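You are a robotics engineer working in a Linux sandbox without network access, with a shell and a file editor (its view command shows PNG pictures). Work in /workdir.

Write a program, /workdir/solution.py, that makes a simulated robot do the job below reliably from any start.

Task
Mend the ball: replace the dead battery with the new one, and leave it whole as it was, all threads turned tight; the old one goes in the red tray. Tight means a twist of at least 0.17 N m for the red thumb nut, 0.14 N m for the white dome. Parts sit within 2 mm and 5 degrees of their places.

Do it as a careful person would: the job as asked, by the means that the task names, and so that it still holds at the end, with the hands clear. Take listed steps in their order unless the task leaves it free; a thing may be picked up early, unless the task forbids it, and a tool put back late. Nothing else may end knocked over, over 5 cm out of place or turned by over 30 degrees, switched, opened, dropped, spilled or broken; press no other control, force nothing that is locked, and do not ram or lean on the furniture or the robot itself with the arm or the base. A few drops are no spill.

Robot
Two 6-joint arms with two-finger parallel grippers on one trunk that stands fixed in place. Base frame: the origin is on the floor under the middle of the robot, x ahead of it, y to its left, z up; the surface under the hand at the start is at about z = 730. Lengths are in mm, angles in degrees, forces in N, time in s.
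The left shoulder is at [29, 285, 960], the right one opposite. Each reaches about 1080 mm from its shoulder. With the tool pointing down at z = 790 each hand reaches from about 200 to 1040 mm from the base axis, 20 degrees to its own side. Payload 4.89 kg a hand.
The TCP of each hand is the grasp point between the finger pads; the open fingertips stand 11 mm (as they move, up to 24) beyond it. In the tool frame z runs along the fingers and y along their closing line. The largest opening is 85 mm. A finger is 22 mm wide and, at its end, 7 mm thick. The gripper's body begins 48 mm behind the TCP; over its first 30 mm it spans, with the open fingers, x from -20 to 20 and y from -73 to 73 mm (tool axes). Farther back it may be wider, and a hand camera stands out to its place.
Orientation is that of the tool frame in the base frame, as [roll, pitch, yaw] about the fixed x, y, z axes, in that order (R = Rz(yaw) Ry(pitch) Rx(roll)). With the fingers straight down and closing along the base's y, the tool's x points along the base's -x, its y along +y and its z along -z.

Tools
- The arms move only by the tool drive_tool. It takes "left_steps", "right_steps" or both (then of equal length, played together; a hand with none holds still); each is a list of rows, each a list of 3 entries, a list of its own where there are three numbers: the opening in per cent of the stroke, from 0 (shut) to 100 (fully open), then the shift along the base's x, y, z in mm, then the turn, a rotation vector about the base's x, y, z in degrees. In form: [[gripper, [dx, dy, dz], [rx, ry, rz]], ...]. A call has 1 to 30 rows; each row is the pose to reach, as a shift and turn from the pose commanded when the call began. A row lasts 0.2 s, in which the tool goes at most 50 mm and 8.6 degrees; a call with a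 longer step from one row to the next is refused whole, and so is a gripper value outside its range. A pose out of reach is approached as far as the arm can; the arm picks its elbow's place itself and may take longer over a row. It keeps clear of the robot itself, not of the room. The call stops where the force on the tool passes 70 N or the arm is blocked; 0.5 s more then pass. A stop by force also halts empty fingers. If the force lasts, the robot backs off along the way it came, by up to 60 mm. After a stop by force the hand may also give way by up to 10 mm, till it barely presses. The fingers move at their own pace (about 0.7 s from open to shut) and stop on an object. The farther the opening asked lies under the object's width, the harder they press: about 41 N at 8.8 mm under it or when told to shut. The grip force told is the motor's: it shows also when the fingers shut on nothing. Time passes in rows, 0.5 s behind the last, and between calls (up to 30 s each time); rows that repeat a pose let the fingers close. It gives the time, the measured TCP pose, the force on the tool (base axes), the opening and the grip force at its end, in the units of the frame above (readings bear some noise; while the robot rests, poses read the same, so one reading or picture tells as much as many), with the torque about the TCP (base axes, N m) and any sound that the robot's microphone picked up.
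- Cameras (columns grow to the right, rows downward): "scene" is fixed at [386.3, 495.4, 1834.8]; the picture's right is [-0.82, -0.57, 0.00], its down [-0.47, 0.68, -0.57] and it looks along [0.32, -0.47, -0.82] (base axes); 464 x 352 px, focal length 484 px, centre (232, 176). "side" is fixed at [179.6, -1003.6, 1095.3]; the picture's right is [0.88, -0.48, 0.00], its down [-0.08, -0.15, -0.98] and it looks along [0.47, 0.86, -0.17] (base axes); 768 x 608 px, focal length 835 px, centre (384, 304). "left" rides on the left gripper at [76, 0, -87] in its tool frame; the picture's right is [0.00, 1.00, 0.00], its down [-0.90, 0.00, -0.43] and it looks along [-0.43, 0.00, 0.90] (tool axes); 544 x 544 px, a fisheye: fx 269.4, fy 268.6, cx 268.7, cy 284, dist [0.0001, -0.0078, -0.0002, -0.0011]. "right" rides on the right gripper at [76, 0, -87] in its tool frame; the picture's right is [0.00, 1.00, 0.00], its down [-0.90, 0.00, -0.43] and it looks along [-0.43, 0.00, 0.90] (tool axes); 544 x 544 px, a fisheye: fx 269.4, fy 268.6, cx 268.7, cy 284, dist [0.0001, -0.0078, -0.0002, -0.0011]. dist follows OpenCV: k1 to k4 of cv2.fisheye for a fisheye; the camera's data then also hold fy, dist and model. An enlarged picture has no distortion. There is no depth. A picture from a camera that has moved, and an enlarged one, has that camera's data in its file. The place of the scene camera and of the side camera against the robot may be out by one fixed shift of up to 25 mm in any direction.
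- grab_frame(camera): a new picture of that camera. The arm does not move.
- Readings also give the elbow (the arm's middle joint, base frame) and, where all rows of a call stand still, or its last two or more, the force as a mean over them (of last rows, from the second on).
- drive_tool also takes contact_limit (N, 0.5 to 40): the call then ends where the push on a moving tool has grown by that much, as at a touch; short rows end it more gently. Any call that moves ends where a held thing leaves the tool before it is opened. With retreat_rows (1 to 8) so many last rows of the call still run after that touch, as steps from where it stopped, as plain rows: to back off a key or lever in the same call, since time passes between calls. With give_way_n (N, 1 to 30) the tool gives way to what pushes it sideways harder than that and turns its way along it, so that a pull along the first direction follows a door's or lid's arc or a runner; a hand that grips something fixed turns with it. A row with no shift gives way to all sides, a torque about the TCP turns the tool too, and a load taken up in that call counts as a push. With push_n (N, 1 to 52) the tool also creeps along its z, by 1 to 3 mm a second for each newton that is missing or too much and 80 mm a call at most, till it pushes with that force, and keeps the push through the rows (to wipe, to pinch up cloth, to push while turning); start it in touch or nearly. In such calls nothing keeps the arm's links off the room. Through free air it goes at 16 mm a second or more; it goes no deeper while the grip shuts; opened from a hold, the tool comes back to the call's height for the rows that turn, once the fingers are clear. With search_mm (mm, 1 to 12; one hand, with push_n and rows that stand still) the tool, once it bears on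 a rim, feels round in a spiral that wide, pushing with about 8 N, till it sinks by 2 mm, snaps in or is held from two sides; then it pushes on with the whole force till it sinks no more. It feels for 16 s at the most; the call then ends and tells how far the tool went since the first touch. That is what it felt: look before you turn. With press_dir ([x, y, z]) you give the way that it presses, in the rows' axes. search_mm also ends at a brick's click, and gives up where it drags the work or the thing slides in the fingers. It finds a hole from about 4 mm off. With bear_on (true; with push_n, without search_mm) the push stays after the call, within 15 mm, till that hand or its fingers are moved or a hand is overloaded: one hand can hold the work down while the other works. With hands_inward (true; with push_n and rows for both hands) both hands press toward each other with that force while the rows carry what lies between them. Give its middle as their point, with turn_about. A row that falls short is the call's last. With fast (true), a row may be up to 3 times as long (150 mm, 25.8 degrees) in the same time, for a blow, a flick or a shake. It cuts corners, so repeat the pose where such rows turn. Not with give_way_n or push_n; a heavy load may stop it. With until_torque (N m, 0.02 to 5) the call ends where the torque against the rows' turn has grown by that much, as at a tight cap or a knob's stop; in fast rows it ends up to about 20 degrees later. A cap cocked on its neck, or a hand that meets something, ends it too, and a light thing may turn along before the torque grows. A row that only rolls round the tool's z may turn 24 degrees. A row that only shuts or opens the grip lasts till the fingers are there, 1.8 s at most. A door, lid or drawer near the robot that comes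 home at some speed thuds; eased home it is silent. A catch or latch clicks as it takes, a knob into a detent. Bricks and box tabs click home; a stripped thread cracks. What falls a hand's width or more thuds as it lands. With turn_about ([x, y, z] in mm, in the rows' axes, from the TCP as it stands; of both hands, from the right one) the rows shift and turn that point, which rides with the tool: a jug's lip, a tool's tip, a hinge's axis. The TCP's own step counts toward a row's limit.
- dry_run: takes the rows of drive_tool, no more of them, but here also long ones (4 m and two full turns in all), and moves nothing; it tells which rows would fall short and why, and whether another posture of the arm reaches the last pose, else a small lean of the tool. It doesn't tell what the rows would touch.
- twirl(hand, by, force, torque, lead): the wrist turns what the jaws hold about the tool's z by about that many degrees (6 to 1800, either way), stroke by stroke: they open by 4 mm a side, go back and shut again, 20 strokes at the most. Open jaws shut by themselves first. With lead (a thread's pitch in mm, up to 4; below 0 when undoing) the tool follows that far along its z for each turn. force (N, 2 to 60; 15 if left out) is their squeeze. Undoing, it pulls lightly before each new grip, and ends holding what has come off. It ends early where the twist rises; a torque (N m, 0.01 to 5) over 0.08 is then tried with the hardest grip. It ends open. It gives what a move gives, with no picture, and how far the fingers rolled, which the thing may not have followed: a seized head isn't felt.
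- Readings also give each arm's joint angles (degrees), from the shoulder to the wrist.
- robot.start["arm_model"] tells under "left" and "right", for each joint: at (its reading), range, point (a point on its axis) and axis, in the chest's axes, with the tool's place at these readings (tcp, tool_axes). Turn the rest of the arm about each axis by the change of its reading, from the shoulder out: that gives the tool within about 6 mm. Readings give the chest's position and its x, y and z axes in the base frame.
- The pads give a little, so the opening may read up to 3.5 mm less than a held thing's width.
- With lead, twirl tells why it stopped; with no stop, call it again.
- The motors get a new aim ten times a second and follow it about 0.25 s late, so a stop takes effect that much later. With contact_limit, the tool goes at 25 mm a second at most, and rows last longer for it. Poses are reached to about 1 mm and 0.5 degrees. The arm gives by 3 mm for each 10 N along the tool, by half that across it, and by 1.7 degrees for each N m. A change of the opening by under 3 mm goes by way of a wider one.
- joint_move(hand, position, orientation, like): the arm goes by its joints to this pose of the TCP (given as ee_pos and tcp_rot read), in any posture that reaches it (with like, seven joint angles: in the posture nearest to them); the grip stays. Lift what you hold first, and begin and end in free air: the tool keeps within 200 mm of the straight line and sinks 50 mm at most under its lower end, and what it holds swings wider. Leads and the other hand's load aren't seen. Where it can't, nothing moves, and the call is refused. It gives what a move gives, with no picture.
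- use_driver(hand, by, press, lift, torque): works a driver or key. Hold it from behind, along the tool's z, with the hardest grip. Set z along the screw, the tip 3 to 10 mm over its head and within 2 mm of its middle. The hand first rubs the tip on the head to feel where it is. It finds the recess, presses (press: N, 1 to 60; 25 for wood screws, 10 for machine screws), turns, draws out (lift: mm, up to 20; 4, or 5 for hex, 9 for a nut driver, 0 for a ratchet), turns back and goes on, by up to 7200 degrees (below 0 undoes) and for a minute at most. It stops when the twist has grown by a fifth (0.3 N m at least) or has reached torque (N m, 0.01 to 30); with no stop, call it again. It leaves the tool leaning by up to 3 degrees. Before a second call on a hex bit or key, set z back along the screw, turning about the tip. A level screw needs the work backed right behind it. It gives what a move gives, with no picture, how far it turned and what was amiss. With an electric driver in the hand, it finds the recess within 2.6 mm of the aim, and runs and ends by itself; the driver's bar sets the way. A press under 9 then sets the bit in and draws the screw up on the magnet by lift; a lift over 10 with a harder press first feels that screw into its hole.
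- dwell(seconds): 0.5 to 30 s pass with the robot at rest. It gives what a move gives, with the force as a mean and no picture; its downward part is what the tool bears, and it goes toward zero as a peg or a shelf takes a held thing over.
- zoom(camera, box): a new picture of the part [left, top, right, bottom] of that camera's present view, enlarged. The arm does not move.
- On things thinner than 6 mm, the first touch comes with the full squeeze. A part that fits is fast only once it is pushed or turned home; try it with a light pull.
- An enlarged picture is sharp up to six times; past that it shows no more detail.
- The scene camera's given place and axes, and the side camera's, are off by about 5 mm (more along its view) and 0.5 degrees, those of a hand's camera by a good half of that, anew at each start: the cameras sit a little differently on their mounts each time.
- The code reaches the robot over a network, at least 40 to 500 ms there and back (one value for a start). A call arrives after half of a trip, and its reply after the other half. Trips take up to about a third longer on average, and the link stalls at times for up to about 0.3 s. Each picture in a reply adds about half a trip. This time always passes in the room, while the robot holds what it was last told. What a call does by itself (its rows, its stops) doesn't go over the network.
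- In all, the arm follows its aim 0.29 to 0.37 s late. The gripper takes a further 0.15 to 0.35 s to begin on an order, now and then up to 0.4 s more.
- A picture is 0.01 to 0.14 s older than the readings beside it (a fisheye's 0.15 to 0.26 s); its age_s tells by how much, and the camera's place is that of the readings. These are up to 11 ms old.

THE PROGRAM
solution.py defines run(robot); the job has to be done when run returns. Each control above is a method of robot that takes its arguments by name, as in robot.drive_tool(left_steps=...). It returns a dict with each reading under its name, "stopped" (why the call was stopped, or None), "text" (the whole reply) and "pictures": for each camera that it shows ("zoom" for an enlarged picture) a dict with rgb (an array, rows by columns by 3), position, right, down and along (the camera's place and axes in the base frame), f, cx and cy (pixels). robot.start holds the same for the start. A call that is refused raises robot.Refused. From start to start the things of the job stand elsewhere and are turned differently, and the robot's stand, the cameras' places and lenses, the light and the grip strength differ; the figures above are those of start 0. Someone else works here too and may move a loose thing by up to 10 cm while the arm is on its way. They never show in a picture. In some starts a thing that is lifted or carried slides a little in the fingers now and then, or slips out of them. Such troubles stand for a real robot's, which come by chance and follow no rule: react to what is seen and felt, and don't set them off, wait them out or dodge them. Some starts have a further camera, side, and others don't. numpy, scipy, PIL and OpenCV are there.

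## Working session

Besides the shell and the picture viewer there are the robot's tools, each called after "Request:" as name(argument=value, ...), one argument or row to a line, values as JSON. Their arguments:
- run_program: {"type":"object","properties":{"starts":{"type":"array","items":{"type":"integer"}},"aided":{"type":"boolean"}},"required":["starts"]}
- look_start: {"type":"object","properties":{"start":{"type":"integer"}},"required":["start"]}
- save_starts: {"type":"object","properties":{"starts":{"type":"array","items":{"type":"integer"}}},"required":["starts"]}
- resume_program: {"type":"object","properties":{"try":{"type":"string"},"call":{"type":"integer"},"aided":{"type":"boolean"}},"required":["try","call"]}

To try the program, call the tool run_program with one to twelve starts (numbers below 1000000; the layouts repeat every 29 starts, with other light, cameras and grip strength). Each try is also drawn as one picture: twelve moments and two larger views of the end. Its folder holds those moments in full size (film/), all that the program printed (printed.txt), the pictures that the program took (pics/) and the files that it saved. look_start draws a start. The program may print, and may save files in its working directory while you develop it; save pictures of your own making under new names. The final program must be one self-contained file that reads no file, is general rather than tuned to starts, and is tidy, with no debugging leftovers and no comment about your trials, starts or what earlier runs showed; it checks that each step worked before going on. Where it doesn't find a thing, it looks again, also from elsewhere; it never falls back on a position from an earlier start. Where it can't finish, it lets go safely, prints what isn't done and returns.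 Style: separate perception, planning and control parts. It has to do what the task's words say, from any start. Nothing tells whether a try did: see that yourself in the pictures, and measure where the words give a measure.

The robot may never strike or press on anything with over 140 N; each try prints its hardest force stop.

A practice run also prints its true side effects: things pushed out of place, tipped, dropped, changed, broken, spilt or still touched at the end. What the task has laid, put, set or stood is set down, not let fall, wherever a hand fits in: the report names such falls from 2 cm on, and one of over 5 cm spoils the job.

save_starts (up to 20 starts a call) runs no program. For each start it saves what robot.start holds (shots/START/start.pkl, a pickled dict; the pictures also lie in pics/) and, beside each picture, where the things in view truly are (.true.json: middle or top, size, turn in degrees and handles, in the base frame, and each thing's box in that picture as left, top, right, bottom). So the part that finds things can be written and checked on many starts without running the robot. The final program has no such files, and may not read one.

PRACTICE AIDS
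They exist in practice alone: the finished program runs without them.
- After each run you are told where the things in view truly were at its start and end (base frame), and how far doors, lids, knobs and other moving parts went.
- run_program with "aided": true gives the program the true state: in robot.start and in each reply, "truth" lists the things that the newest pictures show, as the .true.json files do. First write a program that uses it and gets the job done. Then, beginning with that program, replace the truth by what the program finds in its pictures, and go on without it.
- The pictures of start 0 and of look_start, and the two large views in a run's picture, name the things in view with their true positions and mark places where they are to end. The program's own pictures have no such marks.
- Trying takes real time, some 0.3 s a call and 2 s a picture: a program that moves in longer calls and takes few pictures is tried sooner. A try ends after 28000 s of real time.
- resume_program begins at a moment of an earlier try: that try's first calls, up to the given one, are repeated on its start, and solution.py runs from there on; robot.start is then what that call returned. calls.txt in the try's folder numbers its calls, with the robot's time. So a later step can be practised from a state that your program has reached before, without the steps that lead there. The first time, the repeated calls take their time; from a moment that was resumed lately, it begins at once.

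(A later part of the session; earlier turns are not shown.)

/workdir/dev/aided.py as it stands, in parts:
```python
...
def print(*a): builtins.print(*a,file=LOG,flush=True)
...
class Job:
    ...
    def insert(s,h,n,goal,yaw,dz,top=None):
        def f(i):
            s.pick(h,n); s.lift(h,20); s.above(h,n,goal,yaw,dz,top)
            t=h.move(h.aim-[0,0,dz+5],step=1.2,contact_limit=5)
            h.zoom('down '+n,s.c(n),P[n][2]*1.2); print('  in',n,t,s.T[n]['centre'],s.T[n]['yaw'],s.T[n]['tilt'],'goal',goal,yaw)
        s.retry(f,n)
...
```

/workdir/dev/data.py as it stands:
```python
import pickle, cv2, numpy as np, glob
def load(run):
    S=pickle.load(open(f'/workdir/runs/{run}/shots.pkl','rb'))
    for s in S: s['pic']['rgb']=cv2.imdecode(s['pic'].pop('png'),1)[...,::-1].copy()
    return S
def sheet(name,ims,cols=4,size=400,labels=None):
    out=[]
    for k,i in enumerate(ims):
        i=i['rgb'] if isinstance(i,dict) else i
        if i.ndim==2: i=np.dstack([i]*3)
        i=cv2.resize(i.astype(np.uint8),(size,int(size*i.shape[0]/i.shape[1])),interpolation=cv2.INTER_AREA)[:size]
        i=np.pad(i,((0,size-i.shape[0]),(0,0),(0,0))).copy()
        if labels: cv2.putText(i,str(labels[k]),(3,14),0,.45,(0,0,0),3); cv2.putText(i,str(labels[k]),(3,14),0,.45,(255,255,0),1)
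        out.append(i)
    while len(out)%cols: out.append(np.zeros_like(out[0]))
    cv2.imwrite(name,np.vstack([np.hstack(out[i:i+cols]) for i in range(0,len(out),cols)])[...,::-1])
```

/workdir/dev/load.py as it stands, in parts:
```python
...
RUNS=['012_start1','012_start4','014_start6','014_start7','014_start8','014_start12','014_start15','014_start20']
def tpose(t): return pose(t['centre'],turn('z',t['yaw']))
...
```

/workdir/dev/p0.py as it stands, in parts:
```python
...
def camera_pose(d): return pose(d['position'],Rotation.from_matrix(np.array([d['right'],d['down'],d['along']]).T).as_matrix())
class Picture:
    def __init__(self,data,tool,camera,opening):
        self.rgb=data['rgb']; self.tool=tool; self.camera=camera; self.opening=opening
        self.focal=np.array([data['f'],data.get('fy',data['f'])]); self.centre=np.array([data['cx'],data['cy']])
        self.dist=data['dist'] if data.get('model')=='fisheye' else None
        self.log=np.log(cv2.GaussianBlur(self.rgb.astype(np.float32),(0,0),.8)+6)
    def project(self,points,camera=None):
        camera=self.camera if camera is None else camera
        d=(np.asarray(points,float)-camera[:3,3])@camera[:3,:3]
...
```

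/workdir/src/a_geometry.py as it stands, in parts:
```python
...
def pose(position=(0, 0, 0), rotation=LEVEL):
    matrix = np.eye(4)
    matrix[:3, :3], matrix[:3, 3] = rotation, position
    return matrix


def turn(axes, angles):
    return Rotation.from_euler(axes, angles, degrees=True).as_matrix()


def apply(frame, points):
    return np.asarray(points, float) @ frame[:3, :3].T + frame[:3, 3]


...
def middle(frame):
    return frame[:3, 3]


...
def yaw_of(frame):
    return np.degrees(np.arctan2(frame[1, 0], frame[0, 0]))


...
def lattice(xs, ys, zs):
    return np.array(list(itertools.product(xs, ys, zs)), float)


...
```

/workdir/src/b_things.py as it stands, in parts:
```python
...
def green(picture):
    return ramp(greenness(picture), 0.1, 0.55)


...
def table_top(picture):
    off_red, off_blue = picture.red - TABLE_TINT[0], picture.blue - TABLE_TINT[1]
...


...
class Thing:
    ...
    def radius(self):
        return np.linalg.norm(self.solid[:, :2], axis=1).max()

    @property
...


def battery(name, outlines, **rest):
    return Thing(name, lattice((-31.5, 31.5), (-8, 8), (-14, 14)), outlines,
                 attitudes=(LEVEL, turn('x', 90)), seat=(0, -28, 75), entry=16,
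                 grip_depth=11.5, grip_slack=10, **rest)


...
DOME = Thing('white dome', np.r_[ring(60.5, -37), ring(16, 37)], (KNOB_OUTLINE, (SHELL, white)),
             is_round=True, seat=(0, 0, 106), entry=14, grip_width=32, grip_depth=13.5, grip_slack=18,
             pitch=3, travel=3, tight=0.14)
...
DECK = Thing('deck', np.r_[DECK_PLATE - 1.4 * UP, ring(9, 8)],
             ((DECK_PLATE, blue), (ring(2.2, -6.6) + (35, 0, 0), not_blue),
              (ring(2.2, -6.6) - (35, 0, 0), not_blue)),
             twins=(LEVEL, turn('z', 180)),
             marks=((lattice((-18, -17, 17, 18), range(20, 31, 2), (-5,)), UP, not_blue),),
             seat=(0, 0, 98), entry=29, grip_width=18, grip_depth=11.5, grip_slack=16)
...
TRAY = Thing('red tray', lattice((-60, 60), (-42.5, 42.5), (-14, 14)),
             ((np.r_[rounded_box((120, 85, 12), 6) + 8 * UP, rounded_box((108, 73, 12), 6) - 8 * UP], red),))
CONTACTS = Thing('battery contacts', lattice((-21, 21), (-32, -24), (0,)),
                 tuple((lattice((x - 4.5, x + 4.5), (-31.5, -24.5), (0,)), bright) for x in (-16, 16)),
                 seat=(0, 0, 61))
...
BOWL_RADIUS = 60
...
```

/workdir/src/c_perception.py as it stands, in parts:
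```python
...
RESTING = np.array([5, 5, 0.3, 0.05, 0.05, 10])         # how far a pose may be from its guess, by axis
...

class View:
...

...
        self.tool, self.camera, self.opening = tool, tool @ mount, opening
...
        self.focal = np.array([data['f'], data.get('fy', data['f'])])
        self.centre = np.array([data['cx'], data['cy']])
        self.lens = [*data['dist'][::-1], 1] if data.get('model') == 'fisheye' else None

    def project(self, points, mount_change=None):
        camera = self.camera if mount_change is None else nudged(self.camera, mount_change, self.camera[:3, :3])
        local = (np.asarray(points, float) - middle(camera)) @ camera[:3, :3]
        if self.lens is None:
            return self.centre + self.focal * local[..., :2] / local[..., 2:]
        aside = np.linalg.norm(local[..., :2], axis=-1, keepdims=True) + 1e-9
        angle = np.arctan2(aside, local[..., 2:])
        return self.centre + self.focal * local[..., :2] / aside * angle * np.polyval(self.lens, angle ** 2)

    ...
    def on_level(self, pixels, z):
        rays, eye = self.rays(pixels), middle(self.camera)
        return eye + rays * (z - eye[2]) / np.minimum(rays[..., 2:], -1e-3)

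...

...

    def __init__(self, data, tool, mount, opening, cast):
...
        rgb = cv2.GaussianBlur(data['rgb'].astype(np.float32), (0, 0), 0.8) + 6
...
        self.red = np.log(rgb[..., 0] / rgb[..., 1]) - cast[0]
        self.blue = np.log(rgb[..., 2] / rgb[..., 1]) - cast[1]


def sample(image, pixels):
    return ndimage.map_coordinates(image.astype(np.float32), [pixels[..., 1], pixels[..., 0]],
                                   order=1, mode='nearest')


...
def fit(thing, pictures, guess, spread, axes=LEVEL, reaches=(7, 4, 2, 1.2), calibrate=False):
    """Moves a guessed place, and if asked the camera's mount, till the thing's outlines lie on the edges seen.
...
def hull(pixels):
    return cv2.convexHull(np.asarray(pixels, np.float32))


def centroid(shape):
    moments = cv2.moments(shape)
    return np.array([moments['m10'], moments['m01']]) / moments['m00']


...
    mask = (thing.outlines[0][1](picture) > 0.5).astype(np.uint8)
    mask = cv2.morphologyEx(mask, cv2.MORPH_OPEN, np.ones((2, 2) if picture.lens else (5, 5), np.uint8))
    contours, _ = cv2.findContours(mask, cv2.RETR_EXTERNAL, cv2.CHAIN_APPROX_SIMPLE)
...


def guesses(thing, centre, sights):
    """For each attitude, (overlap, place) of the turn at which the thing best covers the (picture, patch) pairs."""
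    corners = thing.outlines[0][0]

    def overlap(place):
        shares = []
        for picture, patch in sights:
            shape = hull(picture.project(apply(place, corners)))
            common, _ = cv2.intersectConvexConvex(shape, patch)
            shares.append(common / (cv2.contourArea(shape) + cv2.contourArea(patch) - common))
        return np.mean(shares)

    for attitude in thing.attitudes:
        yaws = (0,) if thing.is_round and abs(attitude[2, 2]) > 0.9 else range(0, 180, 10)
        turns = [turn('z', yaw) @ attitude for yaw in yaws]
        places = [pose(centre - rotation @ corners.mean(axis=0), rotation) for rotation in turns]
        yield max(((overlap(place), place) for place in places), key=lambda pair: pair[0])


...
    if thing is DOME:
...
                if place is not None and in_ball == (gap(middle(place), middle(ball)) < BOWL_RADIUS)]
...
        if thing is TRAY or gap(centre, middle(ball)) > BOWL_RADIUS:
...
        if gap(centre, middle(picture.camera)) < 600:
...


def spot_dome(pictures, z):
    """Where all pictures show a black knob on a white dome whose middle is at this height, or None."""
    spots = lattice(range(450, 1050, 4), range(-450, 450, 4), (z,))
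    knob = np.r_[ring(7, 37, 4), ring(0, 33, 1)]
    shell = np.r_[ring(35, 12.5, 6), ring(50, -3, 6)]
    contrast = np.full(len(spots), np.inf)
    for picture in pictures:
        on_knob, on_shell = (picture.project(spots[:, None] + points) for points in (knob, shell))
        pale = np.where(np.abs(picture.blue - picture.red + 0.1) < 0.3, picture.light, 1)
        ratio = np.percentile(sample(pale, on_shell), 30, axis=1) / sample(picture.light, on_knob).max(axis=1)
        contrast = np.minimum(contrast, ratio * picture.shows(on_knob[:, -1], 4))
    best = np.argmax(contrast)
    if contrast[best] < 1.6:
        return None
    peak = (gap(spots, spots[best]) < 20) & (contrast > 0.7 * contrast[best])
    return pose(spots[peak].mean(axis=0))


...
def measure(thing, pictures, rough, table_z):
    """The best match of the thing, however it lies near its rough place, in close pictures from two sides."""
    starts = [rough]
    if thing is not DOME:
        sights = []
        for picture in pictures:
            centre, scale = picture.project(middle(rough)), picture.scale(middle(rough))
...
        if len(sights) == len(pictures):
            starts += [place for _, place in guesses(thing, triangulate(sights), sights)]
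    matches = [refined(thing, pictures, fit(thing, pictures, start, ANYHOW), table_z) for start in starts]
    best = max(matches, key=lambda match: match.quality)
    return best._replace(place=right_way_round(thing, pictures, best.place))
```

View /tmp/v/a.png

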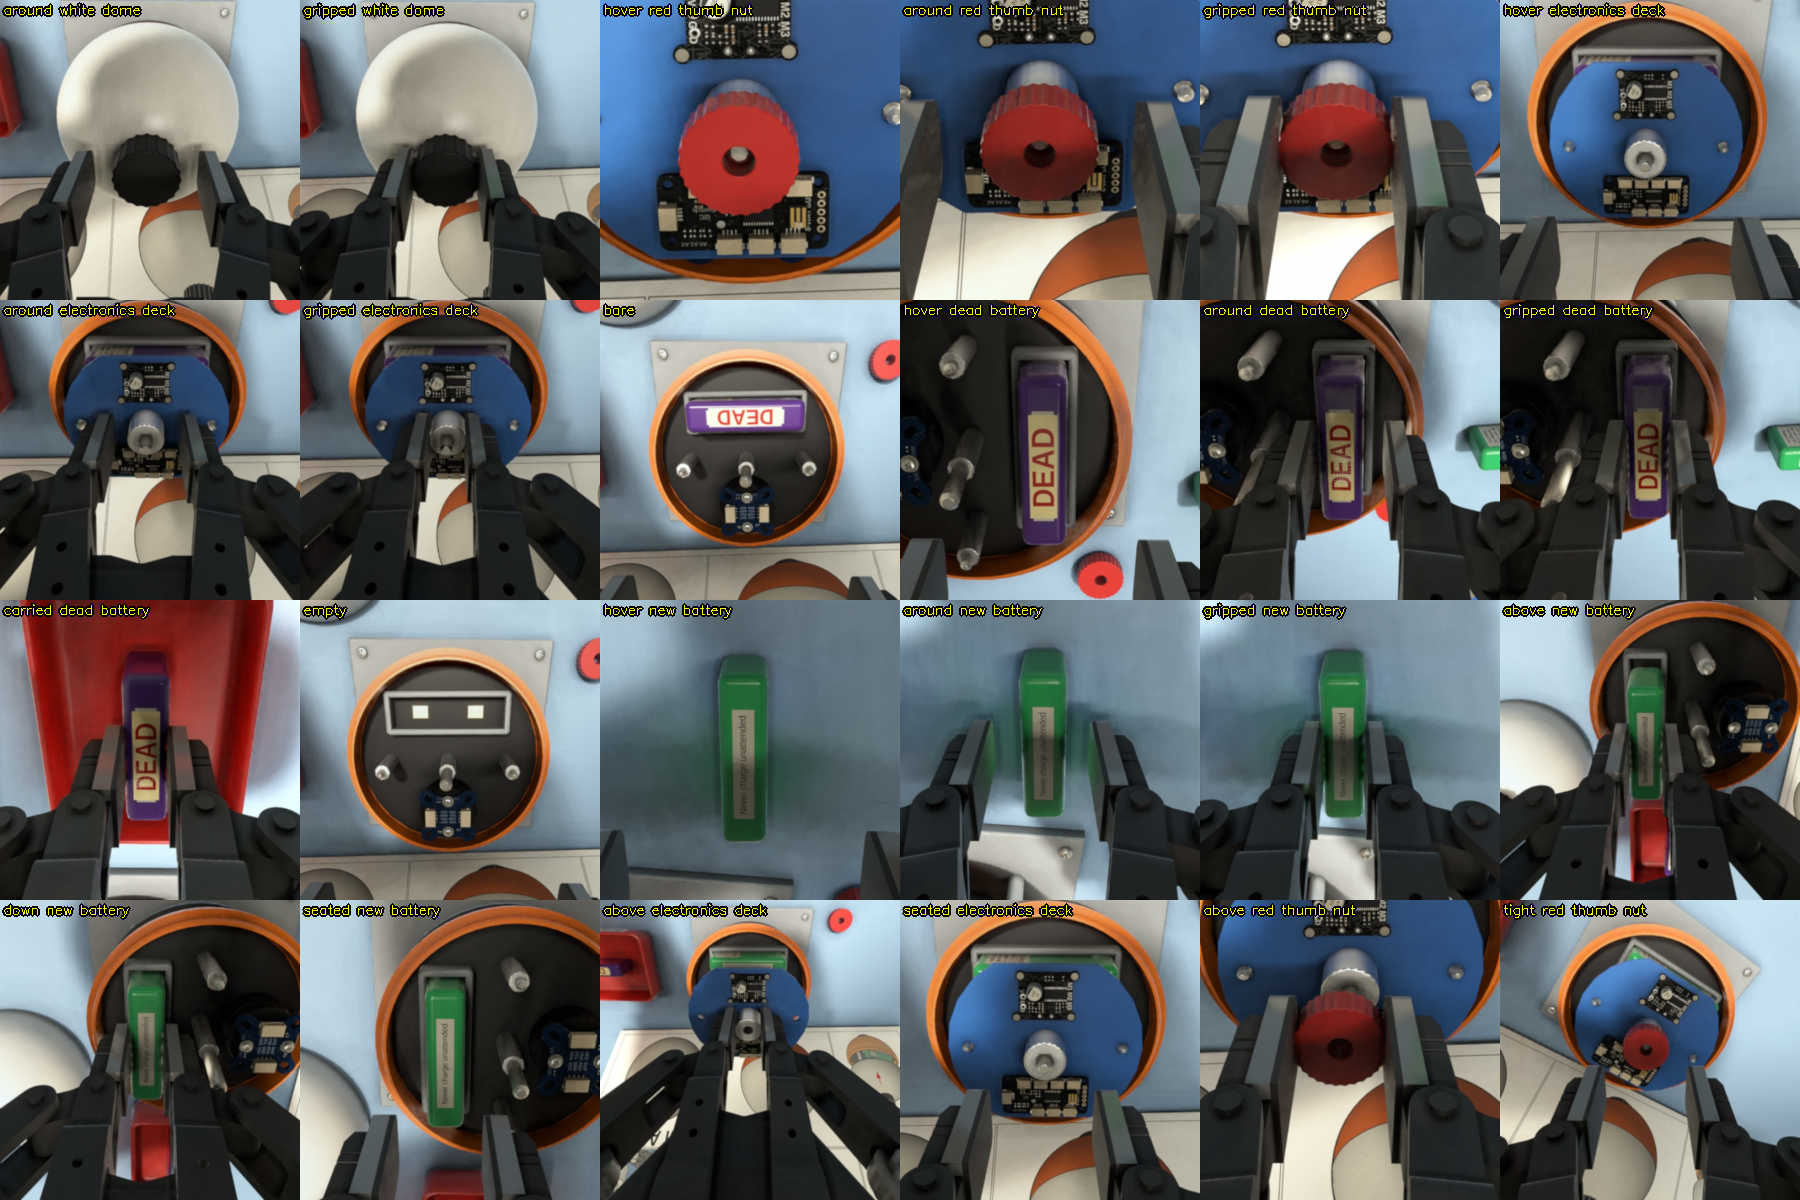

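```bash
cd /workdir; python - <<'E'
import re
p='src/c_perception.py'; s=open(p).read()
old=s[s.index('class Picture:'):s.index('    def project(self')]
new='''class View:
    """The geometry of a hand camera's picture."""

    def __init__(self, data, tool, mount, opening):
        self.tool, self.camera, self.opening = tool, tool @ mount, opening
        self.size = np.array(data['rgb'].shape[1::-1])
        self.focal = np.array([data['f'], data.get('fy', data['f'])])
        self.centre = np.array([data['cx'], data['cy']])
        self.lens = [*data['dist'][::-1], 1] if data.get('model') == 'fisheye' else None

'''
s=s.replace(old,new)
s=s.replace('''def sample(image, pixels):''','''class Picture(View):
    """A hand camera's picture: each pixel's lightness, and its red and blue against its green."""

    def __init__(self, data, tool, mount, opening, cast):
        super().__init__(data, tool, mount, opening)
        rgb = cv2.GaussianBlur(data['rgb'].astype(np.float32), (0, 0), 0.8) + 6
        self.light, self.glare = rgb.mean(axis=2), rgb[..., 2] > 254
        self.red = np.log(rgb[..., 0] / rgb[..., 1]) - cast[0]
        self.blue = np.log(rgb[..., 2] / rgb[..., 1]) - cast[1]


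def sample(image, pixels):''')
old=s[s.index('def patches('):s.index('def guesses(')]
new='''def patches(picture, thing, z):
    """The hulls of the patches that have the thing's colour; pieces that lie close at height z count as one."""
    mask = (thing.outlines[0][1](picture) > 0.5).astype(np.uint8)
    mask = cv2.morphologyEx(mask, cv2.MORPH_OPEN, np.ones((2, 2) if picture.lens else (5, 5), np.uint8))
    contours, _ = cv2.findContours(mask, cv2.RETR_EXTERNAL, cv2.CHAIN_APPROX_SIMPLE)
    pieces = sorted(((cv2.contourArea(contour), contour) for contour in contours), key=lambda pair: -pair[0])
    pieces = [(area, contour, picture.on_level(centroid(contour), z)) for area, contour in pieces if area > 30]
    while pieces:
        largest, _, centre = pieces[0]
        joins = [area > 0.15 * largest and gap(spot, centre) < 1.5 * thing.radius for area, _, spot in pieces]
        yield hull(np.concatenate([piece[1] for piece in itertools.compress(pieces, joins)]))
        pieces = [piece for piece, joined in zip(pieces, joins) if not joined]


'''
s=s.replace(old,new)
old=s[s.index('def sightings('):s.index('def spot_dome(')]
new='''def sightings(thing, picture, ball):
    """Rough places of what could be the thing in a wide picture, on the table or in the ball, the likeliest first."""
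    on_table, seated = ball[2, 3] - thing.solid[:, 2].min(), ball[2, 3] + thing.seat[2]
    if thing is DOME:
        found = [spot_dome([picture], level) for level in (on_table, seated)]
        return [place for place, in_ball in zip(found, (False, True))
                if place is not None and in_ball == (gap(middle(place), middle(ball)) < BOWL_RADIUS)]
    rise, found = thing.outlines[0][0][:, 2].mean(), []
    for patch in patches(picture, thing, on_table):
        centre = picture.on_level(centroid(patch), seated + rise)
        if thing is TRAY or gap(centre, middle(ball)) > BOWL_RADIUS:
            centre = picture.on_level(centroid(patch), on_table + rise)
        if gap(centre, middle(picture.camera)) < 600:
            found.append(max(guesses(thing, centre, [(picture, patch)]), key=lambda pair: pair[0]))
    return [place for overlap, place in sorted(found, key=lambda pair: -pair[0]) if overlap > 0.4]


'''
s=s.replace(old,new)
s=s.replace('''            near = [patch for patch in patches(picture, thing) if gap(centroid(patch), centre) < 30 * scale]
            sights += [(picture, max(near, key=cv2.contourArea))] if near else []''','''            sights += [(picture, patch) for patch in patches(picture, thing, rough[2, 3])
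                       if gap(centroid(patch), centre) < 30 * scale][:1]''')
open(p,'w').write(s)
p='src/b_things.py'; s=open(p).read()
s=s.replace('''    return (np.abs(off_blue - off_red - 0.03) < 0.13) & (np.abs(off_blue + off_red) < 0.12) & (picture.light > 45)
''','''    tinted = (np.abs(off_blue - off_red - 0.03) < 0.13) & (np.abs(off_blue + off_red) < 0.12) & (picture.light > 45)
    return tinted | (picture.glare & (picture.blue - picture.red > 0.07))
''')
s=s.replace("grip_depth=14, grip_slack=10","grip_depth=11.5, grip_slack=10")
s=s.replace('''        return np.linalg.norm(self.solid[:, :2], axis=1).max()
''','''        return np.linalg.norm(self.solid[:, :2], axis=1).max()

    @property
    def bulk(self):
        """Points all through the box round the thing."""
        return lattice(*np.linspace(self.solid.min(axis=0), self.solid.max(axis=0), 7).T)
''')
open(p,'w').write(s)
E
cat > /tmp/v/s1.py <<'E'
import sys; sys.path.insert(0,'/workdir/dev')
from load import *
import pickle
st=pickle.load(open('/workdir/shots/0/start.pkl','rb')); print(st['arm_model']['left'].keys(), st['arm_model']['left']['point'], st['arm_model']['left']['range'], st['chest position'])
for run in RUNS:
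    S=old(run)
    e=[s for s in S if s['tag']=='empty']
    if not e: continue
    s=e[0]; T=s['truth']; b=T['ball robot']
    d=[q for q in S if q['tag']=='hover electronics deck' and q['pic'].get('model')!='fisheye'][0]
    md=fit(DECK,[d['mk']()],tpose(d['truth']['electronics deck']),RESTING)
    ball=pose([*b['centre'][:2],730],turn('z',yaw_of(md.place)))
    m=fit(CONTACTS,[s['mk']()],ball@pose(CONTACTS.seat),RESTING,reaches=(3,2,1.2))
    print(run,'ball yaw',b['yaw'],'deck %.2f'%yaw_of(md.place),middle(md.place)-d['truth']['electronics deck']['centre'],'q %.2f'%md.quality,'| contacts yaw %.2f'%yaw_of(m.place),apply(np.linalg.inv(ball),apply(m.place,[0,-28,0])),'q %.2f'%m.quality)
E
python /tmp/v/s1.py
```

```text
dict_keys(['at', 'range', 'point', 'axis', 'slides', 'tcp', 'tool_axes']) [[60.0, 420.0, 0.0], [29.5, 285.4, 0.0], [29.5, 285.4, 0.0], [83.6, 407.5, 424.2], [463.1, 321.3, 376.9], [434.9, 197.5, 376.9], [532.4, 175.3, 276.9]] [[-170.0, 170.0], [-95.0, 112.0], [0.0, 0.0], [2.0, 164.0], [-66.0, 273.0], [-170.0, 170.0], [-175.0, 175.0]] [0.1, 0.0, 960.1]
012_start1 ball yaw -89.0 deck -88.28 [ 0.34 -0.08 -0.08] q 0.87 | contacts yaw -89.00 [ -0.82 -28.11  61.04] q 1.00
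012_start4 ball yaw -88.0 deck -88.63 [ 0.9  -0.02 -0.3 ] q 0.88 | contacts yaw -88.52 [ -0.24 -27.67  60.99] q 1.00
014_start6 ball yaw -89.0 deck -88.54 [ 0.27 -0.2  -0.14] q 0.84 | contacts yaw -88.68 [  0.8  -28.13  61.01] q 1.00
014_start7 ball yaw -89.0 deck -88.36 [ 0.69 -0.02 -0.15] q 0.88 | contacts yaw -88.97 [ -0.36 -27.82  60.97] q 1.00
014_start8 ball yaw -89.0 deck -89.07 [ 0.42 -0.26 -0.1 ] q 0.84 | contacts yaw -89.42 [ -0.14 -28.26  61.05] q 1.00
014_start15 ball yaw -89.0 deck -88.63 [ 0.37 -0.42 -0.16] q 0.89 | contacts yaw -89.05 [ -0.41 -28.29  61.01] q 1.00
014_start20 ball yaw -89.0 deck -88.71 [ 0.42 -0.21 -0.07] q 0.82 | contacts yaw -88.88 [  0.24 -27.89  61.03] q 1.00
```

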